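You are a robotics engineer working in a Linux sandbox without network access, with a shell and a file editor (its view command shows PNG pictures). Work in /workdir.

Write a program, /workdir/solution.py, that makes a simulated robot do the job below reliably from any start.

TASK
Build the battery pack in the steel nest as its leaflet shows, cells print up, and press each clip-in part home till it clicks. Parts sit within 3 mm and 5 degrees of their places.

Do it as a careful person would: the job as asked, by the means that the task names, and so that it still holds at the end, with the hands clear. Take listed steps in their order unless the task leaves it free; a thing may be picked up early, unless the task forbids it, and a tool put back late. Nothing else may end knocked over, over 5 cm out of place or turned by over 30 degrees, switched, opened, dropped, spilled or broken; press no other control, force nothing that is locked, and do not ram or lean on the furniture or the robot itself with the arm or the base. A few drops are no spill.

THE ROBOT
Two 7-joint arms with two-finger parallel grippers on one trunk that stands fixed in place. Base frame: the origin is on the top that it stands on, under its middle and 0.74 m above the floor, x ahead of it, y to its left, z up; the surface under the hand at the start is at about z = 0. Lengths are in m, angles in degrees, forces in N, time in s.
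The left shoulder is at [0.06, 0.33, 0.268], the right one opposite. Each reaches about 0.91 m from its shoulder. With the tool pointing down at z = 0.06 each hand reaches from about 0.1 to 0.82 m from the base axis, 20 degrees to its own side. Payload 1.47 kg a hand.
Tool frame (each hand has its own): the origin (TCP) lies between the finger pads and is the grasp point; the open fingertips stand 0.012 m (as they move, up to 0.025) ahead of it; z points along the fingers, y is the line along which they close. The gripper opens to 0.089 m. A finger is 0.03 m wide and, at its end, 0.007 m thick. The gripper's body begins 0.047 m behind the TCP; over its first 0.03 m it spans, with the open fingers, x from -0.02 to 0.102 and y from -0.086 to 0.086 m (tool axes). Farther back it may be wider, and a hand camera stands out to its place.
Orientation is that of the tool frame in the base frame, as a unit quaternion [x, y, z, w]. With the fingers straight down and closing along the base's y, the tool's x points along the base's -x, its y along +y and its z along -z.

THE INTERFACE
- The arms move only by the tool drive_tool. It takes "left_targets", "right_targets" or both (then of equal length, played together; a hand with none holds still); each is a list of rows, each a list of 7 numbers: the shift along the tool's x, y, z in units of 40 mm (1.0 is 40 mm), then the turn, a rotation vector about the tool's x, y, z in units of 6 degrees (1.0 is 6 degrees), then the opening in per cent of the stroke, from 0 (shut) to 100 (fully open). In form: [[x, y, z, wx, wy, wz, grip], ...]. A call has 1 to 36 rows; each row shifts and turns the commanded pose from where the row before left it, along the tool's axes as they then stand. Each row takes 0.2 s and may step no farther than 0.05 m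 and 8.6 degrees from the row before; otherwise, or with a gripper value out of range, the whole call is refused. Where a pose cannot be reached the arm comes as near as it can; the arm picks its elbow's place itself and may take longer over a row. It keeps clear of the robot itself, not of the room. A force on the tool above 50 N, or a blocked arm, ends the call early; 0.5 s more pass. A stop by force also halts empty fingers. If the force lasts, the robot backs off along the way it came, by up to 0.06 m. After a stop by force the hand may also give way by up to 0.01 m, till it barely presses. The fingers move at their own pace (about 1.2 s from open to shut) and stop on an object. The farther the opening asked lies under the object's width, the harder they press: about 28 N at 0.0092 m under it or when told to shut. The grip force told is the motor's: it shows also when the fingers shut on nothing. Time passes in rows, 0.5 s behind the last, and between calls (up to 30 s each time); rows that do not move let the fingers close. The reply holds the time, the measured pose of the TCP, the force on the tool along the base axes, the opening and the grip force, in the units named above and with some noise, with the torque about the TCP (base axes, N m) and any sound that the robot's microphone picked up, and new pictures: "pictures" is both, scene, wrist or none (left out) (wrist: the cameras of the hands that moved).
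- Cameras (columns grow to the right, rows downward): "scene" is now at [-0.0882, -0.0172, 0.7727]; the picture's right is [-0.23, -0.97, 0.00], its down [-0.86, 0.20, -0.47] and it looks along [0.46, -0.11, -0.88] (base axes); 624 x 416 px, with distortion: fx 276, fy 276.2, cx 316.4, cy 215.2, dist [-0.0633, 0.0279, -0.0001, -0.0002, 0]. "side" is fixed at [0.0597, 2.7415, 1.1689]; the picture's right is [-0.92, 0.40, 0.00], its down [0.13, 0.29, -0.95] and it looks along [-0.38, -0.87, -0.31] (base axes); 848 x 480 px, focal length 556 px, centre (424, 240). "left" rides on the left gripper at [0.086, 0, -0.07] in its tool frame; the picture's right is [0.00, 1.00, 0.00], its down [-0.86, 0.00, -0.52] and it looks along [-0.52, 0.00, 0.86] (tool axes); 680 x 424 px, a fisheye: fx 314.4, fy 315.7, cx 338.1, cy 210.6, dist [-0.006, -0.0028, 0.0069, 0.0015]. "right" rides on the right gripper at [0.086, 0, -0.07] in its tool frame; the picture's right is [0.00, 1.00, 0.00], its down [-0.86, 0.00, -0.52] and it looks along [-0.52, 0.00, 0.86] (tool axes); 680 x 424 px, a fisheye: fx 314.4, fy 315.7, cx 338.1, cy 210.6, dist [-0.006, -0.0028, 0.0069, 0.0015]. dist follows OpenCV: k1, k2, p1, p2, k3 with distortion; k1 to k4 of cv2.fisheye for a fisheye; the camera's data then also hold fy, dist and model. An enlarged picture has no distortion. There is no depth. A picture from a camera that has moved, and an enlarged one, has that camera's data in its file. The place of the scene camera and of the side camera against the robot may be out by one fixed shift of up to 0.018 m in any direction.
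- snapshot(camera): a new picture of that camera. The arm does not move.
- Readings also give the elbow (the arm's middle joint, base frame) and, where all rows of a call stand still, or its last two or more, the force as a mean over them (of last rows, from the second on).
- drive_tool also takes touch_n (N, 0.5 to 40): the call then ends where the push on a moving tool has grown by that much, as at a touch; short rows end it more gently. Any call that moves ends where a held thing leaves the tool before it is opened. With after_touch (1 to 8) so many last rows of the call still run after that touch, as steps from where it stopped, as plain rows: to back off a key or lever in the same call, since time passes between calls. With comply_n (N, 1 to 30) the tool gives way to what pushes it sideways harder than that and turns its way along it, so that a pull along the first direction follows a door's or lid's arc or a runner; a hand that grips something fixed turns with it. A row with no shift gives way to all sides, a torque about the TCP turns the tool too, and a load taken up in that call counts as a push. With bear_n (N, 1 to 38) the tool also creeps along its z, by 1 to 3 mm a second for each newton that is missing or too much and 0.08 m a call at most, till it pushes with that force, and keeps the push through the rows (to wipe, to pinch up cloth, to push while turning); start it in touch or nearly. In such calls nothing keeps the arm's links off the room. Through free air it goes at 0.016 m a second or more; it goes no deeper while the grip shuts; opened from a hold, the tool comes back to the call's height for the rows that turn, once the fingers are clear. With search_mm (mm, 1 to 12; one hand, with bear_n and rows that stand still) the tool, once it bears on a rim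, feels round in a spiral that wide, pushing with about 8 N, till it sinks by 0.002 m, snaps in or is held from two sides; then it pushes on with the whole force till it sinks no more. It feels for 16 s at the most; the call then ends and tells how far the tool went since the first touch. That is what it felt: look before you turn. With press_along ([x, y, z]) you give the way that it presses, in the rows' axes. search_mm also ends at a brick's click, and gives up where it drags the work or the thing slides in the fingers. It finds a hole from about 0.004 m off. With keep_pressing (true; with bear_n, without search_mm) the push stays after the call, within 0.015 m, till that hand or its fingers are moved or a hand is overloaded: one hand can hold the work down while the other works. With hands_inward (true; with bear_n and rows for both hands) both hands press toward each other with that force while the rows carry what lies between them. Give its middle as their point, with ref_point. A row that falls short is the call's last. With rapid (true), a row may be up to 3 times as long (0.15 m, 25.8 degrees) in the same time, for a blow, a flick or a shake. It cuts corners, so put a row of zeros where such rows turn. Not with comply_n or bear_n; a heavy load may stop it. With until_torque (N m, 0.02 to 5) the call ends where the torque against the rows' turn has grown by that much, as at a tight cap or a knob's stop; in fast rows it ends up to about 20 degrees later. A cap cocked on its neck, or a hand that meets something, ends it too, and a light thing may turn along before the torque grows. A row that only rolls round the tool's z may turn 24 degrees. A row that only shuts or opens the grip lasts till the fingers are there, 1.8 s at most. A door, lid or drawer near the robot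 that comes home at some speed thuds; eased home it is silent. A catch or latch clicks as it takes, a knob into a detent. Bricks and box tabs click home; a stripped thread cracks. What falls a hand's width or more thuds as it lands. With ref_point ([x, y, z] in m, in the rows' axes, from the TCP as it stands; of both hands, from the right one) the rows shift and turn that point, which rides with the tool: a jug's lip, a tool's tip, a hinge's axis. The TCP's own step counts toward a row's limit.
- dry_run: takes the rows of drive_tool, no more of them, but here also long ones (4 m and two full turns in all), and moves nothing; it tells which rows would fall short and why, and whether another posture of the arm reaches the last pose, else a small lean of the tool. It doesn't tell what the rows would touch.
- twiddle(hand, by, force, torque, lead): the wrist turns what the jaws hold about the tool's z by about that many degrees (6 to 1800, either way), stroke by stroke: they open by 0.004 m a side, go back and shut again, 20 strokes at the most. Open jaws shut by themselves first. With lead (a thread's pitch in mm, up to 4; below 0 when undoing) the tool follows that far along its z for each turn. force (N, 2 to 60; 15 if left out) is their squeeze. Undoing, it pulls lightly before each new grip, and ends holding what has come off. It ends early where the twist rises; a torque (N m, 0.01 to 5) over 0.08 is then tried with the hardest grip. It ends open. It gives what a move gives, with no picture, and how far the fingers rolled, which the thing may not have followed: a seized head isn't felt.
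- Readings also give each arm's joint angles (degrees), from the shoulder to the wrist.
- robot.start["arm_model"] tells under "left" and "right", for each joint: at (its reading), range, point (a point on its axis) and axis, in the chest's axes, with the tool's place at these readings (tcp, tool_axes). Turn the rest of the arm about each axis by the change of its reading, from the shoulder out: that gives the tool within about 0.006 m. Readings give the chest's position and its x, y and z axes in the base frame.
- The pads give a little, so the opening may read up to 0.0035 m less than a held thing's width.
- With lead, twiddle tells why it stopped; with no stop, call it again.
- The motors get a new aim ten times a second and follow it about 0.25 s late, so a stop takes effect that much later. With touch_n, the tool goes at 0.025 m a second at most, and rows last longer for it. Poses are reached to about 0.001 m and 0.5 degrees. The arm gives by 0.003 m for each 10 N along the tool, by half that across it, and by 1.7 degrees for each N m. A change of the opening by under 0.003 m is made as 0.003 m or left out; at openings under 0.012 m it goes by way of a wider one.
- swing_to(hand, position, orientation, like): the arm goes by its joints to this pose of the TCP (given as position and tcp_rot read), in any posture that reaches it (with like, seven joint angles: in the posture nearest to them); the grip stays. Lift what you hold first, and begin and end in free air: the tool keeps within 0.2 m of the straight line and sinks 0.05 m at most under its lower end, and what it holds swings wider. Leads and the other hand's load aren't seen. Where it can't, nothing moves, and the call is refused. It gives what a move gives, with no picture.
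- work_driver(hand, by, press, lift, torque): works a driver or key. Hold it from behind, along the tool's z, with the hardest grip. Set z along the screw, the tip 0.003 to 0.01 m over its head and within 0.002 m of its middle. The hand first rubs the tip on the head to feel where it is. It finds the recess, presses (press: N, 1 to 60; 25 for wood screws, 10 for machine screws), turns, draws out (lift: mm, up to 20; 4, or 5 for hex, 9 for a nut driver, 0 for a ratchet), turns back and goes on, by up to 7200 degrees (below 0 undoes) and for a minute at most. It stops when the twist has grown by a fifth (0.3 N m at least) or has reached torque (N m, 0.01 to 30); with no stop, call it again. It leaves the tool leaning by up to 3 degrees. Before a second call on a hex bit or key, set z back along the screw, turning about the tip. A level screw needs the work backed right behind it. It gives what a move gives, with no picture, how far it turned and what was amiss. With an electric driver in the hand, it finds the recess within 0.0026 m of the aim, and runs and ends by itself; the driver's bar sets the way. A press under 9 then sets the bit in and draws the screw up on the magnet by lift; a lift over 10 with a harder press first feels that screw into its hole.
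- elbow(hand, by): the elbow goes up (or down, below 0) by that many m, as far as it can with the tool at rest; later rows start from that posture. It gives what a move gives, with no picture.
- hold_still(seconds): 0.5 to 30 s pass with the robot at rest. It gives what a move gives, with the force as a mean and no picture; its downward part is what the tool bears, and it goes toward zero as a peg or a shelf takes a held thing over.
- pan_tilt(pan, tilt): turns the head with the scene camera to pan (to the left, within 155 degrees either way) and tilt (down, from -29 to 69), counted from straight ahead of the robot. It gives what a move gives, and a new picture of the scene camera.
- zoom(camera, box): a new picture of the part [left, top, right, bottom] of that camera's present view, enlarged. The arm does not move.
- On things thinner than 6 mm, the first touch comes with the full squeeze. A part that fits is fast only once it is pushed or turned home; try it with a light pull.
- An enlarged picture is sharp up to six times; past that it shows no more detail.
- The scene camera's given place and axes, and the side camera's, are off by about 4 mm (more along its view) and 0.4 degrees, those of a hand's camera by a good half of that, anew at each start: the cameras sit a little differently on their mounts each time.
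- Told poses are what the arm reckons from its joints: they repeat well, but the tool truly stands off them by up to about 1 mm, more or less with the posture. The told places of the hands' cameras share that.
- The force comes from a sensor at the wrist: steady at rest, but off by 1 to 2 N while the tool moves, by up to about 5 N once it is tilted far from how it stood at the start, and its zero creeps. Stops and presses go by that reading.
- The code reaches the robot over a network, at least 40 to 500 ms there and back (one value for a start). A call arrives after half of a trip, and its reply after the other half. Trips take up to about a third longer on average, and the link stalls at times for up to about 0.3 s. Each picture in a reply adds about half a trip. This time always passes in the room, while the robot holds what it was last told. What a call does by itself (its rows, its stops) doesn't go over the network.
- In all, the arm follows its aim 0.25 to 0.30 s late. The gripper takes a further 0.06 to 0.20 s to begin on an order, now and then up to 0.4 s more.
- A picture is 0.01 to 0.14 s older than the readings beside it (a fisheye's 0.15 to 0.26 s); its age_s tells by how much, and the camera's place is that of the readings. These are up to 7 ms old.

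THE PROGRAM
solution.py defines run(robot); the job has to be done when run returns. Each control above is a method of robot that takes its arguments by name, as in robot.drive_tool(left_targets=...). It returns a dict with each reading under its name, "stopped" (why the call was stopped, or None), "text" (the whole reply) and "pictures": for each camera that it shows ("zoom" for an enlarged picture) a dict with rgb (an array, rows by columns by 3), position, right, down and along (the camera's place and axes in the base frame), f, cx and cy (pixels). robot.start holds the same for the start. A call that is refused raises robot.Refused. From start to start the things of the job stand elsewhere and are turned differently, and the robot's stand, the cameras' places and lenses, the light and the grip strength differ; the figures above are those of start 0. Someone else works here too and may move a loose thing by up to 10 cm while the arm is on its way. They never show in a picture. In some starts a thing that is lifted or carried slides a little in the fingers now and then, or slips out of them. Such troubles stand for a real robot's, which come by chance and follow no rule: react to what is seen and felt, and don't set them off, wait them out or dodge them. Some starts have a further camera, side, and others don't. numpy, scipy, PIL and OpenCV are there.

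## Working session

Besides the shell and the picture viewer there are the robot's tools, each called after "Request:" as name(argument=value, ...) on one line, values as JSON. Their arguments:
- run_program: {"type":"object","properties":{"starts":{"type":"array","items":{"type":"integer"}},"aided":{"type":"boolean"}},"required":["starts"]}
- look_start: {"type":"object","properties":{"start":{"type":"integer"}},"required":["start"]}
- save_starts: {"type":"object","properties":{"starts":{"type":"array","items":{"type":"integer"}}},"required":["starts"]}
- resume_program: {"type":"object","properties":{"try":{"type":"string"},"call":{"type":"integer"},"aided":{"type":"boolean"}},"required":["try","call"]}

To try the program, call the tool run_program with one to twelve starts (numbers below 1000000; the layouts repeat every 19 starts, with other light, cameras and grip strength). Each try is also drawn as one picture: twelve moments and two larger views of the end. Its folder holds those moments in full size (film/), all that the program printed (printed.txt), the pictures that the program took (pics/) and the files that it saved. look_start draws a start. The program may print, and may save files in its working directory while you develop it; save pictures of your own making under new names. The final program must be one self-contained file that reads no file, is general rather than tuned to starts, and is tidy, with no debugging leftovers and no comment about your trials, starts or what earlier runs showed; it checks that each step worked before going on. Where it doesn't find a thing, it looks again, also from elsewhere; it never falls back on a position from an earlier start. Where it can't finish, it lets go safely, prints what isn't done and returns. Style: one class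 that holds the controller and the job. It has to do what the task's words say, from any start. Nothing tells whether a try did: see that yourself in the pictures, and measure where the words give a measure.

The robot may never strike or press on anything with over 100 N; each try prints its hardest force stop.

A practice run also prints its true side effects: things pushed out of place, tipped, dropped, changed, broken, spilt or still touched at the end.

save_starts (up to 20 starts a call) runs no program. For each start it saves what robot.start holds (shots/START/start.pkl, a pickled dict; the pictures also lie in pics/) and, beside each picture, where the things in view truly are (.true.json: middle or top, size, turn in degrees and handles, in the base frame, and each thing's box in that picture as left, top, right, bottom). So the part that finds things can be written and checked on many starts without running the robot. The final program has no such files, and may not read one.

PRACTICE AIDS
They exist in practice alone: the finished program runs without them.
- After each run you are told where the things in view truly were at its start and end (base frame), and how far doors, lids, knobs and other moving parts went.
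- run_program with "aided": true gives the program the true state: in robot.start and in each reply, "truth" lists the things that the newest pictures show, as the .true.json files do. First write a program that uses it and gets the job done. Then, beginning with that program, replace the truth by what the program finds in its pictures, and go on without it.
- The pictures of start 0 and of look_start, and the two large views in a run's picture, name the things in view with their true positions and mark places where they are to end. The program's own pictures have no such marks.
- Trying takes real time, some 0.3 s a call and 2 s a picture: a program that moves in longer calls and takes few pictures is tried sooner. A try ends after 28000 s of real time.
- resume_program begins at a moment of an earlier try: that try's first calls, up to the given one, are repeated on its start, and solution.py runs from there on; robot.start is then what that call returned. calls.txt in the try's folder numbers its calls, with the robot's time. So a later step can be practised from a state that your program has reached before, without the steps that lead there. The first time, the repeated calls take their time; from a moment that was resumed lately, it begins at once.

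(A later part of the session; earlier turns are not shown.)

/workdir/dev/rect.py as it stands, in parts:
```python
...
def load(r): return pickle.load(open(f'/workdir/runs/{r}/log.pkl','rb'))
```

```bash
cd /workdir/dev; cat src/00_geometry.py src/40_arm.py
```

```text
"""Builds the battery pack in its steel nest, as the leaflet shows.

Every part is found and measured with the hand cameras, by matching its drawing against the edges
and colours in the pictures. A planner picks a grip that is clear both where the part lies and
where it goes; a part that lies wrong is first stood up on the kit board. Each part is looked at
again in the hand and in its seat, and the clip-in parts are pressed home with the shut fingertips.

Lengths are in mm, angles in degrees, forces in N. A pose is a 4 x 4 matrix.
"""
import functools
import itertools
from types import SimpleNamespace as Record

import cv2
import numpy as np
from numpy.lib.stride_tricks import sliding_window_view
from numpy.linalg import inv, norm
from scipy.spatial.transform import Rotation

# ---------------------------------------------------------------------------------- geometry

X, Y, Z = np.eye(3)
HANDS = ("right", "left")


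def pose(at=(0, 0, 0), turn=(0, 0, 0)):
    """A pose from a place and either a rotation vector or a rotation matrix."""
    result = np.eye(4)
    result[:3, 3] = at
    result[:3, :3] = turn if np.ndim(turn) == 2 else Rotation.from_rotvec(turn, degrees=True).as_matrix()
    return result


def carry(poses, points):
    """The points as one pose, or each of a stack of poses, carries them."""
    return points @ np.swapaxes(poses[..., :3, :3], -1, -2) + poses[..., None, :3, 3]


def shifted(poses, by):
    result = poses.copy()
    result[..., :3, 3] += by
    return result


def turn_between(a, b):
    """The rotation vector from pose a to pose b, in a's axes."""
    return Rotation.from_matrix(a[:3, :3].T @ b[:3, :3]).as_rotvec(degrees=True)


def turn_onto(goal, direction):
    """The rotation vector that turns the direction onto the goal by the shortest way."""
    return Rotation.align_vectors([goal], [direction])[0].as_rotvec(degrees=True)


def blend(a, b, share):
    return shifted(a, share * (b[:3, 3] - a[:3, 3])) @ pose(turn=share * turn_between(a, b))


def unit(vectors):
    return vectors / (norm(vectors, axis=-1, keepdims=True) + 1e-12)


def angle_between(a, b):
    return np.degrees(np.arccos(np.clip(np.sum(unit(a) * unit(b), axis=-1), -1, 1)))


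def spaced(low, high, step):
    """Evenly spaced values from low to high, both included, at most step apart."""
    return np.linspace(low, high, int(np.ceil(abs(high - low) / step - 1e-9)) + 1)


def lattice(*axes):
    return np.array(list(itertools.product(*axes)), float)


POINTING_DOWN = pose(turn=180 * Y)
ROLLS = (np.eye(4), pose(turn=180 * Z))

    # ------------------------------------------------------------------------------- the arms

    def call(self, control, **arguments):
        """Calls one of the robot's controls, keeps its readings and counts the clicks that were heard."""
        self.reading = getattr(self.robot, control)(**arguments)
        heard = self.reading["text"].partition("heard:")[2].partition("\n")[0]
        self.clicks += heard.count("snap") + heard.count("click")

    def tool(self, hand):
        """The pose of the tool as the arm last told it."""
        return pose(1000 * np.array(self.reading[hand + "_position"]),
                    Rotation.from_quat(self.reading[hand + "_tcp_rot"]).as_matrix())

    def joints(self, hand):
        return np.array(self.reading[hand + "_joint angles"])

    def gap(self, hand):
        return 1000 * self.reading[hand + "_opening"]

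    def force(self, hand):
        return np.array(self.reading[hand + "_wrist_force"])

    def column(self, hand):
        """Where the arm's column stands on the table."""
        return carry(self.chest, 1000 * np.array(self.robot.start["arm_model"][hand]["point"][:1]))[0] * [1, 1, 0]

    def forward(self, hand, joints):
        """For each row of joint angles: the tool's pose and the places and axes of the joints."""
        model = self.robot.start["arm_model"][hand]
        frames = np.tile(self.chest, (len(joints), 1, 1))
        places, axes = [], []
        turns = (joints - model["at"]).T
        for point, axis, turn in zip(1000 * np.array(model["point"]), unit(np.array(model["axis"])), turns):
            places.append(carry(frames, point[None])[:, 0])
            axes.append(frames[:, :3, :3] @ axis)
            step = np.tile(np.eye(4), (len(joints), 1, 1))
            step[:, :3, :3] = Rotation.from_rotvec(np.outer(turn, axis), degrees=True).as_matrix()
            step[:, :3, 3] = point - step[:, :3, :3] @ point
            frames = frames @ step
        tool = pose(1000 * np.array(model["tcp"]), Rotation.from_matrix(np.transpose(model["tool_axes"])).as_matrix())
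        return frames @ tool, np.stack(places, 1), np.stack(axes, 1)

    def solve(self, hand, goals, joints):
        """Joint angles that reach the goals, found from the given ones, and how awkward each posture is."""
        low, high = np.transpose(self.robot.start["arm_model"][hand]["range"])
        joints = joints.copy()
        for sweep in range(32):
            tools, places, axes = self.forward(hand, joints)
            twist = Rotation.from_matrix(goals[:, :3, :3] @ np.swapaxes(tools[:, :3, :3], 1, 2)).as_rotvec()
            error = np.hstack([(goals - tools)[:, :3, 3] / 300, twist])
            slopes = np.dstack([np.cross(axes, tools[:, None, :3, 3] - places) / 300, axes])
            free = np.clip(np.minimum(joints - low, high - joints) / 25, 0.05, 1) ** 2
            free[:, 6] = 1
            wish = -np.radians(joints) * [0, 0, 0.15, 0, 0.05, 0, 0] * free * (sweep < 24)
            weighted = slopes * free[:, :, None]
            rest = error - np.einsum("nj,njk->nk", wish, slopes)
            pull = np.linalg.solve(np.swapaxes(slopes, 1, 2) @ weighted + 1e-3 * np.eye(6), rest[..., None])
            step = wish + (weighted @ pull)[..., 0]
            joints += np.degrees(step / np.maximum(1, np.abs(step).max(1, keepdims=True) / 0.5))
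            joints[:, 6] = (joints[:, 6] + 180) % 360 - 180
            joints[:, :6] = np.clip(joints[:, :6], low[:6] + 1, high[:6] - 1)
        room = np.minimum(joints - low, high - joints)
        forearm = np.linspace(places[:, 3, :2], places[:, 4, :2], 8)
        cost = (np.sum(np.maximum(0, 1 - room / 18) ** 2, axis=1) * 2 + np.sum((joints[:, [2, 4]] / 130) ** 2, axis=1)
                + np.maximum(0, 1 - joints[:, 3] / 55) * 4 + np.maximum(0, 1 - (places[:, 4, 2] - 60) / 60) * 4)
        clear = np.all([norm(forearm - (x, y), axis=2).min(0) > radius + 70 for x, y, radius, _ in HEAD_POSTS], axis=0)
        return joints, np.where((norm(error, axis=1) < 0.004) & (room[:, [3, 6]].min(1) > 3) & clear, cost, np.inf)

    def postures(self, hand, goals):
        """The most natural posture for each goal and its awkwardness, infinite where there is none."""
        model = self.robot.start["arm_model"][hand]
        side = np.sign(model["axis"][0][2])
        outward = goals[:, :3, 3] - 200 * goals[:, :3, 2] - self.column(hand)
        bearing = side * np.degrees(np.arctan2(outward[:, 1], outward[:, 0]))
        best, cost = np.zeros((len(goals), 7)), np.full(len(goals), np.inf)
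        for seed in POSTURE_SEEDS:
            todo = np.flatnonzero(cost > 1.0)
            if len(todo):
                joints, trial = self.solve(hand, goals[todo], seed + np.outer(bearing[todo], np.eye(7)[0]))
                better = trial < cost[todo]
                best[todo[better]], cost[todo[better]] = joints[better], trial[better]
        return best, cost

    def rows(self, hand, waypoints, step, turn):
        """The rows that take the commanded pose through the waypoints."""
        rows, last = [], self.aim[hand]
        for goal in waypoints:
            shift, twist = goal[:3, 3] - last[:3, 3], turn_between(last, goal)
            count = int(max(1, np.ceil(norm(shift) / step), np.ceil(norm(twist) / turn)))
            for k in range(count):
                along = blend(last, goal, k / count)[:3, :3].T @ shift
                rows.append([*map(float, along / count / 40), *map(float, twist / count / 6),
                             float(np.clip(100 * self.opening[hand] / FULL_OPENING, 0, 100))])
            last = goal
        return rows

    def rehearse(self, hand, waypoints):
        """What the robot says to these waypoints, without moving."""
        try:
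            return self.robot.dry_run(**{hand + "_targets": self.rows(hand, waypoints, 1000, 170)})["text"]
        except self.robot.Refused:
            return "would fall short"

    def drive(self, hand, waypoints, step=40.0, turn=8.0, **options):
        """Moves the tool through the waypoints. False if a touch or anything else ended the move early.

        Rows count from the commanded pose, which the arm doesn't tell, so it is tracked here and
        averaged against the readings.
        """
        rows = self.rows(hand, waypoints, step, turn)
        for first in range(0, len(rows), 36):
            self.call("drive_tool", **{hand + "_targets": rows[first:first + 36]}, **options)
            if self.reading["stopped"]:
                break
        told, goal = self.tool(hand), waypoints[-1]
        astray = norm((told - goal)[:3, 3]) > 2 or norm(turn_between(told, goal)) > 1
        far = norm((goal - self.aim[hand])[:3, 3]) > 100
        self.agreed[hand] = 1 if self.reading["stopped"] or astray or far else min(self.agreed[hand] + 1, 4)
        self.aim[hand] = blend(goal, told, 1 / self.agreed[hand])
        return not self.reading["stopped"] and norm((told - goal)[:3, 3]) < 5 and norm(turn_between(told, goal)) < 3

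    def set_opening(self, hand, opening):
        if opening != self.opening[hand]:
            self.opening[hand] = opening
            self.call("drive_tool", **{hand + "_targets": self.rows(hand, [self.aim[hand]], 40, 8)})

    def leeway(self, hand, points):
        """How far each set of points stays from the robot's own columns, its other arm and its head's pole."""
        arms = [np.add(OWN_POSTS if other == hand else OTHER_ARM_POSTS, [*self.column(other), 0]) for other in HANDS]
        gaps = [np.hypot(norm(points[..., :2] - (x, y), axis=-1), np.maximum(0, points[..., 2] - top)) - radius
                for x, y, radius, top in np.vstack([HEAD_POSTS, *arms])]
        return np.min(gaps, axis=(0, -1))

    def route(self, hand, goal, joints):
        """Waypoints that take the hand and its load to the goal: round the robot itself and over all on the table."""
        start, column = self.aim[hand], self.column(hand)
        swing = joints - self.joints(hand)
        count = int(np.clip(max(norm((goal - start)[:3, 3]) / 36, np.abs(swing).max() / 7.5), 2, 26))
        path, places, _ = self.forward(hand, np.linspace(self.joints(hand), joints, count + 1))
        wrists = places[:, 5] - path[:, :3, 3]
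        path[0], path[-1] = start, goal
        line = np.linspace(start[:3, 3], goal[:3, 3], count + 1) - column
        radii = norm(line[:, :2], axis=1)
        bearings = np.linspace(*np.arctan2(line[[0, -1], 1], line[[0, -1], 0]), count + 1)
        outward = np.c_[np.cos(bearings), np.sin(bearings), 0 * bearings]
        path[:, :2, 3] = (column + outward * np.maximum(radii, min(280, radii[0], radii[-1]))[:, None])[:, :2]
        path[:, 2, 3] = line[:, 2]
        points = np.vstack([hand_points(self.opening[hand])] + [body.corners for body in self.load_solids()])
        away = unit(X + outward * (outward[:, 1:2] * column[1] > 0))
        for _ in range(20):
            folded = norm((path[:, :3, 3] + wrists - column)[:, :2], axis=1) < 175
            cramped = folded | (self.leeway(hand, carry(path, points)) < 35)
            path[cramped, :3, 3] += 12 * away[cramped]
        path = np.array([start, *path, goal])
        legs = np.array([[blend(a, b, share) for share in np.linspace(0, 1, 5)] for a, b in zip(path, path[1:])])
        points = carry(legs, points)
        floor = np.maximum(self.relief(20, outskirts=True)(points) + 15, 55)
        needed = np.max(legs[..., 2, 3] + np.max(floor - points[..., 2], axis=-1), axis=1)
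        heights = np.max([path[:, 2, 3], np.r_[needed, 0], np.r_[0, needed]], axis=0)
        path[:, 2, 3] = np.minimum(np.maximum.accumulate(heights), np.maximum.accumulate(heights[::-1])[::-1])
        path = [*path, goal]
        return [way for way, last in zip(path, [start, *path]) if way is goal or not np.allclose(way, last, atol=0.01)]

    def follow(self, hand, goal, joints, then=()):
        """Takes the direct route to the goal, if the arm can do that and go on through the further poses."""
        path, pace = self.route(hand, goal, joints), (25, 6) if self.load else (40, 8)
        if "fall short" in self.rehearse(hand, [*path, *then]):
            return False
        arrived = self.drive(hand, path, *pace)
        if self.reading["stopped"] and (not self.load or self.holding()):
            self.bumps.append(self.tool(hand)[:3, 3])
        return arrived

    def open_space(self, hand, tool, joints):
        """A pose out in the open, with its posture, that is easily reached from this pose and posture."""
        spot = [np.clip(tool[0, 3], 340, 400), tool[1, 3], 240]
        downward = turn_onto(-Z, tool[:3, 2])
        tools = np.array([pose(spot, share * downward) @ pose(turn=tool[:3, :3]) for share in (0, 0.5, 1)])
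        postures, cost = self.solve(hand, tools, np.tile(joints, (len(tools), 1)))
        best = np.argmin(cost + np.abs(postures - joints).max(1) / 100)
        return tools[best], postures[best]

    def swing(self, hand, goal, joints):
        """Lifts the hand well off the table and lets the arm find its own way into the posture. False if it can't."""
        self.drive(hand, [shifted(self.aim[hand], max(0, 200 - self.aim[hand][2, 3]) * Z)], 25)
        if self.tool(hand)[2, 3] < 150:
            return False
        try:
            self.call("swing_to", hand=hand, position=(goal[:3, 3] / 1000).tolist(), like=joints.tolist(),
                      orientation=Rotation.from_matrix(goal[:3, :3]).as_quat().tolist())
        except self.robot.Refused:
            return False
        self.aim[hand], self.agreed[hand] = self.tool(hand), 1
        return not self.reading["stopped"]

    def travel(self, hand, goal, joints, then=()):
        """Brings the tool to the goal, so that it can go on through the further poses. False if it can't.

        If the arm can't take the direct route, it goes by way of the open space before the robot,
        and swings round there if need be. It doesn't try again once it has bumped into something.
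        """
        bumps = len(self.bumps)
        if self.follow(hand, goal, joints, then):
            return True
        if len(self.bumps) > bumps or "no clear posture" in self.rehearse(hand, [goal, *then]):
            return False
        in_the_open = self.follow(hand, *self.open_space(hand, self.aim[hand], self.joints(hand)))
        if in_the_open and self.follow(hand, goal, joints, then):
            return True
        if len(self.bumps) > bumps:
            return False
        return self.swing(hand, *self.open_space(hand, goal, joints)) and self.follow(hand, goal, joints, then)

    def park(self, hand):
        """Moves the hand out to its own side, clear of the work. False if it can't get there."""
        column = self.column(hand)
        spot = column + [105, 385 * np.sign(column[1]), 330]
        goals = np.array([pose(spot, yaw * Z) @ POINTING_DOWN for yaw in range(0, 360, 30)])
        joints, cost = self.postures(hand, goals)
        order = np.argsort(cost + np.abs(joints - self.joints(hand)).max(1) / 100)
        return any(self.travel(hand, goals[k], joints[k]) for k in order[:3])

    def hands(self):
        """Both hands, the working one first."""
        return sorted(HANDS, key=lambda hand: hand != self.working)

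    def take_over(self, hand):
        """Makes this the working hand: the other one leaves the table first. False if that one can't."""
        if hand != self.working and self.park(next(other for other in HANDS if other != hand)):
            self.working = hand
            self.calibrate(hand)
        return hand == self.working

    # ------------------------------------------------------------------- what is on the table

    def scenery(self, without=None):
        """The solids of everything whose place is known, in the base frame."""
        if self.board is None:
            return []
        solids = placed(BOARD_SOLIDS, self.board) + placed(DRAWINGS["nest"], self.nest)
        for part in self.parts:
            if part.pose is not None and part is not without and not (self.load and part is self.load.part):
                solids += placed(DRAWINGS[part.kind], part.pose)
        return solids

    def relief(self, margin, without=None, outskirts=False, columns=False):
        """A function that gives the height of what stands under points, with everything widened by the margin."""
        solids = self.scenery(without)
        if outskirts:
            solids += placed(OUTSKIRTS, self.board) if self.board is not None else UNEXPLORED
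        if columns:
            solids += HEAD_POLE + [body for hand in HANDS for body in placed(ARM_COLUMN, pose(self.column(hand)))]
        corners = np.concatenate([np.array([[300.0, 0, 0]])] + [body.corners for body in solids])[:, :2]
        corner = np.maximum(corners.min(0) - margin - 9, [-300, -1100])
        far = np.minimum(corners.max(0) + margin + 9, 900)
        cell, table = max(0.4, margin / 5), 0 if self.board is None else self.board[2, 3] - KIT_BOARD_THICKNESS
        heights = np.full(np.int32((far - corner) / cell)[::-1], table, np.float32)
        for body in sorted(solids, key=lambda s: s.corners[:, 2].max()):
            outline = cv2.convexHull(np.int32(16 * (body.corners[:, :2] - corner) / cell))
            top = float(body.corners[:, 2].max())
            cv2.fillConvexPoly(heights, outline, top, shift=4)
            if margin > 0:
                cv2.polylines(heights, [outline], True, top, max(1, round(2 * margin / cell)), shift=4)

        def under(points):
            at = np.clip(((points[..., :2] - corner) / cell + 0.5).astype(int), 0, np.array(heights.shape[::-1]) - 1)
            return heights[at[..., 1], at[..., 0]]
        return under
```

```bash
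cd /workdir/dev; cat lg.sh; grep -n "pop" /workdir/runs/*/log.txt | head -20; grep -n "" /workdir/runs/037_start120/log.txt | awk -F: '{ if ($0 ~ /cover/ && !s) s=1; if (s) print }' | tail -60 | cut -c1-220
```

```text
#!/bin/bash
# lg.sh rundir from-pattern [maxchars]
sed -n "/$2/,\$p" /workdir/runs/$1*/log.txt | grep -v "<locate\|fit inspect.*\] *d\[ *-\?0\. \+-\?0\. \+-\?0\.\]\|fit <genexpr> o[0-9]* e0.[89]\|<install\|^ *locate(\|^ *bring(" | sed -e 's/^ *//' -e "s/drive {'touch_n': \([0-9.]*\)}/t\1/" -e "s/drive {'bear_n': \([0-9.]*\)}/b\1/" -e 's/  */ /g' -e 's/\[ /[/g' -e 's/ \]/]/g' | grep -v "^feel(right) -> 0$" | cut -c1-200 | head -c ${3:-6000}
/workdir/runs/037_start120/log.txt:416:      #830 drive {} p[ 219.5 -126.2   83.9] F[0.9 0.5 0.1] gap53.9 g16  ['heard: pop']
414:      #828 drive {'touch_n': 4} p[ 220.1 -128.4   80.7] F[ 0.3 -1.6  0.9] gap53.9 g17 TOUCH 
415:      feel(right) -> 4.75
416:      #830 drive {} p[ 219.5 -126.2   83.9] F[0.9 0.5 0.1] gap53.9 g16  ['heard: pop']
417:      #831 drive {'touch_n': 4} p[ 219.5 -127.8   80.8] F[ 0.3 -2.   0.8] gap53.9 g16 TOUCH 
418:      feel(right) -> 4.80
419:      #834 drive {'touch_n': 4} p[ 220.9 -127.3   81.9] F[0.2 0.6 0.5] gap53.9 g16 TOUCH 
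420:      feel(right) -> 5.93
421:      #837 drive {'touch_n': 4} p[ 218.8 -128.2   79.8] F[ 1.5  0.1 -0.4] gap53.9 g17 TOUCH 
422:      feel(right) -> 3.83
423:  follow_nest() @839 t3073
424:    fit measure_nest o101 e0.70 c0.72 ev0.80 st2 [-0.9 -0.2  0. ]r[0. 0. 0.] d[-0.2  0.9  0. ]
425:  <follow_nest -> None [-0.  0.  0.]r[0. 0. 0.]
426:  inspect(cover) @853 t3094
427:    fit inspect o102 e0.97 c0.96 ev1.63 st7 [-0.6 -0.7 24.6]r[0.2 0.1 0.1]
428:  <inspect -> None [-0.6 -0.7  1.8]r[0.2 0.1 0.1] off1.2,2.0
429:  press(cover) @861 t3105
430:    #865 drive {'touch_n': 3.0} p[ 221.  -130.3   86.3] F[0.5 0.3 1.3] gap0.0 g22 TOUCH 
431:    feel(right) -> 4.37
432:    #866 drive {} p[ 221.4 -130.    86.1] F[-0.4 -1.5  6. ] gap0.0 g22  
433:    #867 drive {} p[ 221.3 -130.    85.9] F[ 0.9 -2.5 10.2] gap0.0 g22  
434:    #868 drive {} p[ 221.3 -130.    85.8] F[-0.2 -2.3 14.4] gap0.0 g22  
435:    #869 drive {} p[ 221.7 -130.    85.7] F[-1.  -2.1 18.6] gap0.0 g22  
436:    #870 drive {} p[ 221.4 -130.3   84.7] F[ 0.4 -4.4 21.4] gap0.0 g22  ['heard: snap']
437:  inspect(cover) @872 t3133
438:    fit inspect o103 e0.96 c0.95 ev1.61 st12 [-0.5 -0.5 22.9]r[ 0.3 -0.   0. ]
439:  <inspect -> None [-0.5 -0.5  0.1]r[ 0.3 -0.   0. ] off0.9,0.2
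440:<install -> True
441:install(terminal cap) @881 t3146
442:  locate(terminal cap) @881 t3146
443:    identify o104 e0.88 c0.97 ev1.00 st5 [283.7 209.2  -3.1]r[ -36.2  -12.3 -138.9] mk-0.0
444:  <locate -> True [283.7 209.2  -3.5]r[ -36.2  -12.3 -138.9]
445:  best_plan(terminal cap) -> right SEAT cost2.3 w28.1 lean6/35 tip[-9.6  0.   9.1]
446:  pick(terminal cap) @889 t3162
447:    #890 drive {} p[ 407.3 -381.5   95.5] F[-0.7  0.4 -0.3] gap35.3 g0  
448:    fit pick o105 e0.89 c1.00 ev0.96 st1 [283.7 209.3  -2.8]r[ -36.1  -12.1 -139.1] d[0.1 0.1 0.7]
449:    #897 drive {'touch_n': 2.5} p[ 436.3 -422.1   30.7] F[0.  0.2 0.5] gap34.7 g0  
450:    #899 drive {} p[ 436.4 -421.8   30.8] F[0.1 0.3 0.7] gap28.0 g16  
451:    fit <genexpr> o106 e0.89 c0.78 ev0.94 st1 [283.1 208.5  29.1]r[ -35.8  -12.  -138.9] d[-0.5  0.6  0.6]
452:  <measure_load -> True [13.8 -0.1 25.2]r[-171.7    0.6   53.4]
453:  bring([.]) @902 t3182
454:      fit sight o107 e0.91 c0.93 ev1.01 st0 [-0.8 -0.7 15.5]r[0.  0.1 0.1] d[-0.7  0.8  0.5]
455:      fit <genexpr> o108 e0.84 c0.77 ev0.86 st0 [56.1 -0.6 69.9]r[   0.2    0.2 -179.9] d[ 0. -0.  0.]
456:    <measure_load -> True [13.6 -0.1 25.4]r[-171.8    0.7   53.1]
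457:      #911 drive {'touch_n': 4} p[ 219.7 -182.5   91.8] F[-0.6  0.4  0.3] gap28.0 g16 TOUCH 
458:      feel(right) -> 2.36
459:  inspect(terminal cap) @913 t3207
460:    fit inspect o109 e0.67 c0.81 ev0.67 st8 [55.7 -0.2 55.6]r[ 0.8 -1.3 -0.1]
461:  <inspect -> None [-0.3 -0.2  1.6]r[ 0.8 -1.3 -0.1] off0.7,2.0
462:  press(terminal cap) @922 t3221
463:    #926 drive {'touch_n': 3.0} p[ 220.7 -185.5   98.6] F[0.4 0.2 1.4] gap0.0 g22 TOUCH 
464:    feel(right) -> 4.69
465:    #927 drive {} p[ 220.8 -185.    98.3] F[-0.5 -1.4  5.9] gap0.0 g22  
466:    #928 drive {} p[ 221.  -185.3   98.1] F[-0.9 -1.  10.4] gap0.0 g22  
467:    #929 drive {} p[ 221.  -185.3   97.9] F[-0.3 -1.9 14.6] gap0.0 g22  
468:    #930 drive {} p[ 221.  -185.5   97.8] F[-1.4 -2.  19.4] gap0.0 g22  ['heard: snap']
469:  inspect(terminal cap) @932 t3246
470:    fit inspect o110 e0.74 c0.80 ev0.67 st1 [55.8 -0.  55.6]r[0.9 0.1 0.2]
471:  <inspect -> None [-0.2 -0.   1.6]r[0.9 0.1 0.2] off0.3,1.9
472:<install -> True
473:park(right) -> True
```

```bash
cd /workdir/dev; cat harness.py | head -150; sed -n 815,875p /workdir/runs/037_start120/calls.txt | cut -c1-200
```

```text
# ======================= development harness =======================
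import time as _time, pickle as _pickle, traceback as _tb, sys as _sys
np.set_printoptions(suppress=True, linewidth=220, precision=1)
_LOG = open("log.txt", "w")
_S = Record(depth=0, calls=0, truth={}, t0=_time.time(), fits=[], n=0, b=None, gap=0)
def _log(*a):
    print("  " * _S.depth, *a, sep="", file=_LOG, flush=True)
class _Robot:
    def __init__(self, robot):
        self._r, self.start, self.Refused = robot, robot.start, robot.Refused
    def __getattr__(self, name):
        def call(**kw):
            _S.calls += 1
            try: r = getattr(self._r, name)(**kw)
            except self.Refused as e:
                _log(f"#{_S.calls} {name} REFUSED {e}"); raise
            for t in (r.get("truth") or {}).get("things", []) if isinstance(r.get("truth"), dict) else (r.get("truth") or []):
                _S.truth.setdefault(t["name"], []).append((_S.calls, t))
            if name in ("drive_tool", "swing_to"):
                h = _S.b.working or "right"
                opts = {k: v for k, v in kw.items() if "targets" not in k and name == "drive_tool"}
                extra = [l for l in r["text"].split("\n") if any(w in l.lower() for w in ("sound", "click", "thud", "crack", "heard"))]
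                up = [_sys._getframe(k).f_code.co_name for k in (2, 3)]
                if opts and (r["stopped"] or opts.get("touch_n") != 3) or r["stopped"] or up == ["set_opening", "pick"] and r[h+'_opening'] * 1000 < _S.gap - 1 or up[0] == "bear_down" or extra:
                    _log(f"#{_S.calls} {name[:5]} {opts} p{1000*np.array(r[h+'_position'])} F{np.array(r[h+'_wrist_force'])} gap{1000*r[h+'_opening']:.1f} g{r[h+'_grasp_force']:.0f} {'TOUCH' if 'changed by as much' in (r['stopped'] or '') else (r['stopped'] or '')[:170]} {extra or ''}")
                if r[h + "_elbow"][2] < 0.3: _log(f"#{_S.calls} ELBOW {1000*np.array(r[h+'_elbow'])} j{np.array(r[h+'_joint angles'])}")
                _S.gap = 1000 * r[h + '_opening']
            if name == "dry_run" and "fall short" in r["text"]:
                _log(f"#{_S.calls} dry: {r['text'].partition('(')[2][:70]!r}")
            return r
        return call
def _pose(T):
    b = _S.b
    if T is None: return "None"
    R = inv(b.nest) @ T if b.nest is not None else T
    return f"{R[:3,3]}r{Rotation.from_matrix(R[:3,:3]).as_rotvec(degrees=True)}"
def _short(x):
    if isinstance(x, Record):
        if hasattr(x, "kind"): return x.kind
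        if hasattr(x, "edges") and hasattr(x, "pose"): return f"e{x.edges:.2f} c{x.colour:.2f} ev{x.evidence:.2f} st{x.strain:.0f} {_pose(x.pose)}" + (f" mk{x.marked:.1f}" if hasattr(x, "marked") else "")
        if hasattr(x, "grasp"): return f"{x.hand} {'rough' if x.rough else 'stand' if not x.goal.landmark else 'holder' if x.goal.landmark is FUSE_HOLDER else 'SEAT'} cost{x.costs[0]:.1f} w{x.width:.1f} lean{angle_between(x.grasp[:3,2],-Z):.0f}/{angle_between((x.goal.poses[0]@x.grip)[:3,2],-Z):.0f} tip{carry(x.grip,np.array([[0,0,finger_reach(x.width)]]))[0]}"
        return "."
    if isinstance(x, np.ndarray) and x.shape == (4, 4): return f"{x[:3,3]}r{Rotation.from_matrix(x[:3,:3]).as_rotvec(degrees=True)}"
    if isinstance(x, (float, np.floating)): return f"{x:.2f}"
    if isinstance(x, (list, tuple)): return "[" + ",".join(_short(y) for y in x[:10]) + "]"
    if isinstance(x, np.ndarray): return "."
    return str(x)
def _wrap(name, enter=True, args=1):
    f = getattr(PackBuilder, name)
    def g(self, *a, **k):
        head = f"{name}({','.join(_short(x) for x in a[:args])})"
        if enter and name not in ("sight", "measure_load", "insert"): _log(f"{head} @{_S.calls} t{_time.time()-_S.t0:.0f}")
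        _S.depth += enter
        try: r = f(self, *a, **k)
        finally: _S.depth -= enter
        if name in ("locate", "examine", "spot"): tail = " " + _pose(a[0].pose)
        elif name == "follow_nest": tail = " " + _short(inv(self.board) @ self.nest)
        elif name == "measure_load": tail = " " + _short(self.load.pose)
        elif name == "inspect": tail = " " + (_short(inv(self.pack() @ a[0].seat) @ a[0].pose) + " off" + f"{norm(self.off_seat(a[0])[:, :2], axis=1).max():.1f},{self.off_seat(a[0])[:, 2].max():.1f}" if a[0].pose is not None else "LOST")
        else: tail = ""
        if name in ("sight", "measure_load", "pick", "bring", "insert") and r is not None and r is not False and name != "measure_load": return r
        if (name != "travel" or not r) and not (name == "feel" and not r) and name not in ("press", "put_away"): _log(f"{'<' + name if enter else head} -> {_short(r)}{tail}")
        return r
    setattr(PackBuilder, name, g)
for _n in ("find_kit", "survey", "locate", "pick", "bring", "insert", "press", "inspect", "install", "sight", "measure_load", "put_away", "follow_nest"): _wrap(_n)
for _n in ("spot", "best_plan", "feel", "travel", "park"): _wrap(_n, False)
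_fit, _identify, _install = PackBuilder.fit, PackBuilder.identify, PackBuilder.install
def _overlay(b, shape, match, others, tag):
    ims = []
    for v in match.views[:3]:
        tr = b.trace(shape, match.pose, v, b.screens(v, others), shape.size / 300)
        im = np.ascontiguousarray((255 * (v.rgb / 255.) ** 0.8).astype(np.uint8))
        sc = 400 / im.shape[0]; im = cv2.resize(im, None, fx=sc, fy=sc, interpolation=cv2.INTER_AREA)
        if tr:
            for q, s in zip((tr.at + .5) * sc - .5, np.max(tr.strengths * np.exp(-0.5 * (tr.offsets / 1.3) ** 2), 1)):
                cv2.circle(im, (int(q[0] * 16), int(q[1] * 16)), 12, (0, 255, 255) if s > 0.25 else (255, 0, 255), -1, cv2.LINE_AA, 4)
        ims.append(im[:400])
    _S.n += 1
    if ims: cv2.imwrite(f"o{_S.n:03d}_{tag}.jpg", np.hstack(ims)[..., ::-1])
    return f"o{_S.n:03d}"
def _fit2(self, shape, start, views, others, *a, **k):
    m = _fit(self, shape, start, views, others, *a, **k)
    caller = _sys._getframe(1).f_code.co_name
    if caller == "<listcomp>": caller = _sys._getframe(2).f_code.co_name
    up = _sys._getframe(2).f_code.co_name
    if caller == "<genexpr>" and self.load is None:
        _S.fits.append(m)
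        if len(_S.fits) == 4:
            best = max(_S.fits, key=lambda m: m.evidence); _S.fits = []
            _log(f"fit inspect {_overlay(self, shape, best, others, 'inspect')} {_short(best)}")
    elif caller == "inspect":
        if m.edges < 0.7: _log(f"fit nest {_overlay(self, shape, m, others, 'nest')} {_short(m)}")
    elif caller not in ("tried", "<genexpr>") or caller == "<genexpr>" and np.allclose(start, views[0].tool @ self.load.pose) and a[1].max() < 5:
        _log(f"fit {caller} {_overlay(self, shape, m, others, caller.strip('<>'))} {_short(m)} d{(m.pose-start)[:3,3]}")
    return m
def _identify2(self, part, views, *a):
    m = _identify(self, part, views, *a)
    if len(views) > 1: _log(f"identify {_overlay(self, SHAPES[part.kind], m, self.scenery(without=part), 'id')} {_short(m)}")
    return m
def _install2(self, part):
    state = {k: v for k, v in vars(self).items() if k not in ("robot", "reading")}
    _pickle.dump((state, _S.calls), open(f"state{[p is part for p in self.parts].index(True)}.pkl", "wb"))
    return _install(self, part)
_drive = PackBuilder.drive
def _drive2(self, hand, ways, *a, **k):
    before = self.aim[hand]
    r = _drive(self, hand, ways, *a, **k)
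    if _VERBOSE and self.load:
        _log(f"DRV#{_S.calls} from{before[:3,3]} to{ways[-1][:3,3]} err{(self.tool(hand)-ways[-1])[:3,3]} rot{turn_between(ways[-1],self.tool(hand))} n{self.agreed[hand]} F{self.force(hand)}")
    return r
PackBuilder.drive = _drive2
_photo = PackBuilder.photo
def _photo2(self, *a):
    v = _photo(self, *a)
    if _KEEP: _pickle.dump((_S.calls, v), open(f"v{_S.calls:04d}.pkl", "wb"))
    return v
_measure = PackBuilder.measure_load
def _measure2(self):
    before, n = self.load.pose, _S.calls
    r = _measure(self)
    if _KEEP and _S.calls > n:
        l = self.load
        _pickle.dump(Record(c=_S.calls, kind=l.part.kind, prior=before, P=l.pose, width=l.width, gap=self.gap(l.hand), hand=l.hand, ok=r), open(f"m{_S.calls:04d}.pkl", "wb"))
    return r
PackBuilder.measure_load = _measure2
PackBuilder.fit, PackBuilder.identify, PackBuilder.install, PackBuilder.photo = _fit2, _identify2, _install2, _photo2
def run(robot):
    wrapped = _Robot(robot)
    if _RESUME: wrapped.start = _pickle.load(open(_RESUME.rsplit("/", 1)[0] + "/start.pkl", "rb"))
    _pickle.dump(dict(wrapped.start), open("start.pkl", "wb"))
    b = _S.b = PackBuilder(wrapped)
    try:
        if _RESUME:
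            state, _S.calls = _pickle.load(open(_RESUME, "rb"))
            vars(b).update(state); b.reading = robot.start
            if b.board is None: b.board = b.nest
            for p, q in zip(b.parts, PackBuilder(wrapped).parts): vars(p).update({k: v for k, v in vars(q).items() if k not in vars(p) or k == "seat"})
            for p in b.parts:
                if p.home: p.pose = b.pack() @ p.seat
            first = _S.calls
            for part in b.parts:
                if not part.home and not b.install(part): print("Not done", part.kind); break
                if _ONE and part.home and _S.calls > first: break
            b.park(b.working)
        else:
            b.build(); b.stand_clear()
            left = [p.kind for p in b.parts if not p.home]
            if left: print("Not done", left)
815 1574.2 s dry_run
816 1577.8 s drive_tool
817 1579.0 s hold_still
818 1579.3 s zoom
819 1580.8 s hold_still
820 1581.0 s zoom
821 1582.8 s drive_tool
822 1583.8 s drive_tool
823 1591.5 s drive_tool
824 1592.5 s drive_tool
825 1593.5 s drive_tool
826 1595.5 s drive_tool
827 1596.5 s drive_tool
828 1597.5 s drive_tool
829 1599.2 s drive_tool
830 1600.3 s drive_tool
831 1601.2 s drive_tool
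832 1602.8 s drive_tool
833 1603.8 s drive_tool
834 1604.8 s drive_tool
835 1607.0 s drive_tool
836 1608.2 s drive_tool
837 1609.6 s drive_tool
838 1611.6 s drive_tool
839 1611.9 s dry_run
840 1613.5 s drive_tool
841 1614.8 s hold_still
842 1615.1 s zoom
843 1615.9 s dry_run
844 1619.3 s drive_tool
845 1620.6 s hold_still
846 1620.9 s zoom
847 1621.8 s dry_run
848 1629.7 s drive_tool
849 1630.7 s drive_tool
850 1632.0 s hold_still
851 1632.2 s zoom
852 1633.3 s dry_run
853 1636.3 s drive_tool
854 1637.6 s hold_still
855 1637.8 s zoom
856 1638.7 s dry_run
857 1642.8 s drive_tool
858 1644.1 s hold_still
859 1644.4 s zoom
860 1647.1 s drive_tool
861 1647.3 s dry_run
862 1650.2 s drive_tool
863 1653.4 s drive_tool
864 1655.2 s drive_tool
865 1657.0 s drive_tool
866 1658.8 s drive_tool
867 1660.6 s drive_tool
868 1662.4 s drive_tool
869 1663.8 s drive_tool
870 1665.2 s drive_tool
871 1667.7 s drive_tool
872 1668.0 s dry_run
873 1670.6 s drive_tool
874 1671.8 s hold_still
875 1672.1 s zoom
```

```bash
cd /workdir/dev; cat > pop.py <<'E'
import pickle, numpy as np, sys
np.set_printoptions(suppress=True, precision=1, linewidth=200)
T = pickle.load(open('/workdir/runs/037_start120/truth.pkl','rb'))
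print(list(T))
for name, L in T.items():
    rows=[(c,t) for c,t in L if c>560]
    if not rows: continue
    if not any(w in name for w in ('cell','bridge','fuse','block','board','PCB','pcb','cover','chassis','cap','pad')): continue
    print(name)
    last=None
    for c,t in rows:
        m=1000*np.array(t.get('middle') or t.get('top'))
        if last is None or np.abs(m-last).max()>0.05: print('   ',c,m,t.get('turn'))
        last=m
    print('    last seen',rows[-1][0])
E
python pop.py; sed -n 385,416p /workdir/runs/037_start120/log.txt | cut -c1-200; grep -n "SLACK\|PROBES\|SETTING_FORCE\|HARDEST" src/1* src/00*
```

```text
['pack chassis', 'pack cell', 'spacer pad', 'protection board', 'tab bridge', 'terminal block', 'fuse', 'pack cover', 'terminal cap', 'work t-shirt', 'pack leaflet', 'folded work t-shirt', 'pack kit board', 'new anvil', 'burnt anvil', 'stop bar', 'upper die shoe', 'assembly nest', 'anvil holder', 'knurled nut', 'keeper plate']
pack chassis
    #778 drive {} p[ 221.1 -159.    86.6] F[-0.7 -0.1  4.5] gap0.0 g22  
    #779 drive {} p[ 221.  -159.4   86.1] F[-0.2 -0.3  8.8] gap0.0 g22  
    #780 drive {} p[ 221.  -160.1   85.4] F[ 0.2 -0.7 10.9] gap0.0 g22  
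    #781 drive {} p[ 221.6 -160.    84.3] F[ 0.2 -0.4 13.7] gap0.0 g22  
    #782 drive {} p[ 221.6 -160.    83.8] F[ 0.6 -0.4 16.5] gap0.0 g22  
    #783 drive {} p[ 221.6 -160.1   83.6] F[ 0.4 -0.2 19. ] gap0.0 g22  
    #784 drive {} p[ 220.2 -160.4   80.2] F[ 2.  -1.  16.8] gap0.0 g22  ['heard: snap']
  inspect(fuse) @786 t2966
    fit inspect o095 e0.85 c0.83 ev0.46 st1 [38.8  0.1 30. ]r[ 0.1 -1.5  0.7]
  <inspect -> None [-0.2  0.1  0.4]r[ 0.1 -1.5  0.7] off0.8,0.5
<install -> True
install(cover) @795 t2977
  locate(cover) @795 t2977
    identify o096 e0.95 c0.97 ev1.70 st23 [-113.   111.7   -0.2]r[ 0.1  0.1 -0.7] mk-0.0
  <locate -> True [-113.   111.7   -0. ]r[-0.  -0.  -0.7]
  best_plan(cover) -> right SEAT cost0.4 w53.9 lean0/0 tip[-0.   0.  23.8]
  pick(cover) @803 t2990
    #804 drive {} p[269.8  -5.9 162.9] F[-0.4  0.8 -0.6] gap60.5 g0  
    fit pick o097 e0.97 c0.99 ev1.50 st1 [-113.1  112.2    0.2]r[ 0.1  0.2 -0.6] d[0.4 0.  0.2]
    #811 drive {'touch_n': 2.5} p[332.  -17.2  51.2] F[0.4 0.7 0.7] gap60.5 g0  
    #813 drive {} p[332.  -17.2  51.4] F[0.5 0.7 0.6] gap53.9 g16  
    fit <genexpr> o098 e0.96 c1.00 ev1.40 st0 [-112.8  111.7   44.2]r[ 0.   0.2 -0.5] d[ 0.  -0.   0.4]
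  <measure_load -> True [-0.   0.  44.4]r[   0.  -180.     0.1]
  bring([.]) @816 t3011
      fit sight o099 e0.81 c0.59 ev1.16 st4 [-2.1 -0.6 17.6]r[-0.1  0.1  0.1] d[-0.6  2.1  2.6]
      fit <genexpr> o100 e0.97 c1.00 ev1.41 st0 [  0.3 -55.5  89.9]r[-0.3  0.1  0.1] d[-0.1  0.   0.2]
    <measure_load -> True [ 0.  -0.1 44.3]r[ -0.  180.    0.1]
      #825 drive {'touch_n': 4} p[ 219.8 -128.7   82.8] F[ 0.7  0.3 -0.2] gap53.9 g16 TOUCH 
      feel(right) -> 6.83
      #828 drive {'touch_n': 4} p[ 220.1 -128.4   80.7] F[ 0.3 -1.6  0.9] gap53.9 g17 TOUCH 
      feel(right) -> 4.75
      #830 drive {} p[ 219.5 -126.2   83.9] F[0.9 0.5 0.1] gap53.9 g16  ['heard: pop']
src/15_grips.py:8:PROBES = 1.2 * np.array([0 * X, X, -X, Y, -Y])  # where a part feels for its socket
src/15_grips.py:10:HARDEST_PUSH = 47.0
src/15_grips.py:14:SLACK = {"chassis": 2.0, "cell": 2.0, "spacer pad": 2.0, "protection board": 2.8, "tab bridge": 2.2,
src/15_grips.py:18:SETTING_FORCE = {"fuse": 20}
src/15_grips.py:21:SQUEEZE = {kind: {"spacer pad": 7, "fuse": 10}.get(kind, 5) for kind in SLACK}Traceback (most recent call last):
  File "/workdir/dev/pop.py", line 12, in <module>
    m=1000*np.array(t.get('middle') or t.get('top'))
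      ~~~~^~~~~~~~~~~~~~~~~~~~~~~~~~~~~~~~~~~~~~~~~~
TypeError: unsupported operand type(s) for *: 'int' and 'NoneType'
```

```bash
cd /workdir/dev; python - <<'E'
import pickle
T = pickle.load(open('/workdir/runs/037_start120/truth.pkl','rb'))
print(T['pack cover'][-1]); print(T['fuse'][-1])
E
cat st5.py; cat src/15_grips.py | head -40; sed -n 150,175p harness.py
```

```text
(943, {'name': 'pack cover', 'centre': [0.22, -0.129, 0.046], 'size': [0.146, 0.054, 0.03], 'yaw': -90.0, 'tilt': 0, 'foot_top_z': [0.031, 0.061]})
(943, {'name': 'fuse', 'centre': [0.22, -0.168, 0.047], 'size': [0.005, 0.019, 0.018], 'yaw': 91.0, 'tilt': 1, 'foot_top_z': [0.038, 0.056]})
import pickle,glob,sys,numpy as np
for f in sorted(sum([glob.glob(f'/workdir/runs/{p}*/truth.pkl') for p in sys.argv[1:]],[])):
    T=pickle.load(open(f,'rb'));out=[]
    for name in T:
        if name in ('pack chassis','pack cell','spacer pad','protection board','tab bridge','terminal block','fuse','pack cover','terminal cap','folded work t-shirt'): continue
        last=None
        for c,t in T[name]:
            v=np.concatenate([np.ravel(x) for k,x in t.items() if k not in('name','box','yaw','tilt','size') and isinstance(x,list)]+[[t.get('yaw',0)/1000]]).astype(float)
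            if last is not None and len(v)==len(last) and np.abs(v-last).max()>0.0025: out.append(f'{name} {lc}->{c} {1000*np.abs(v-last).max():.0f}')
            last,lc=v,c
    if out: print(f.split('/')[3],out[:6])

# ------------------------------------------------------------------------------------- grips

WIDEST_GRIP = 65
SIDE_ROOM = 3.5  # between each open finger and the part
LEAST_ROOM = 0.4  # under the fingertips
RECOIL = 1.0  # how far the hand backs off after a touch
PROBES = 1.2 * np.array([0 * X, X, -X, Y, -Y])  # where a part feels for its socket
EXTRA_MOVE = 2.5  # what the planner counts for setting a part down on the way
HARDEST_PUSH = 47.0
GIVE = np.array([0.15, 0.15, 0.3])  # how far the arm gives for each newton

# How far above its seat a part may stand in its socket before it is pressed.
SLACK = {"chassis": 2.0, "cell": 2.0, "spacer pad": 2.0, "protection board": 2.8, "tab bridge": 2.2,
         "terminal block": 2.4, "fuse": 6.3, "cover": 5.0, "terminal cap": 5.0}

# The fuse doesn't stand by itself on its socket, so it is gripped hard and pushed some way in.
SETTING_FORCE = {"fuse": 20}

# How far under a part's width the fingers are told to close.
SQUEEZE = {kind: {"spacer pad": 7, "fuse": 10}.get(kind, 5) for kind in SLACK}


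@functools.cache
def sweep_points(width, opening):
    """Points on the fingers' ends as they move between the width and the opening."""
    tip = finger_reach(np.clip(18, width, opening))
    inner, outer = width / 2 + 0.4, opening / 2 + 7.1
    across = spaced(inner, outer, 3.6)
    points = np.vstack([lattice(spaced(-15.5, 15.5, 3.5), across, [tip]),
                        lattice([-15.5, 15.5], across, tip - spaced(3.5, 39, 3.6)),
                        lattice([-7.6, 0, 7.6], [outer + 3.5, outer + 7], tip - spaced(10.3, 39, 7))])
    return np.vstack([points, points * [1, -1, 1]])


def grips_across(shape, handle, axis):
    """The ways to pinch a handle, given by its corners, along one of the shape's axes."""
    width = np.ptp(handle[:, axis])
    ends = [handle[np.abs(handle[:, axis] - end) < 0.3] for end in (handle[:, axis].min(), handle[:, axis].max())]
    low, high = np.max([end.min(0) for end in ends], axis=0), np.min([end.max(0) for end in ends], axis=0)
            if left: print("Not done", left)
    except Exception:
        _log(_tb.format_exc()); print(_tb.format_exc()[-700:])
    _pickle.dump(_S.truth, open("truth.pkl", "wb"))
    print(f"calls {_S.calls} real {_time.time()-_S.t0:.0f}s home {sum(p.home for p in b.parts)}")
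```

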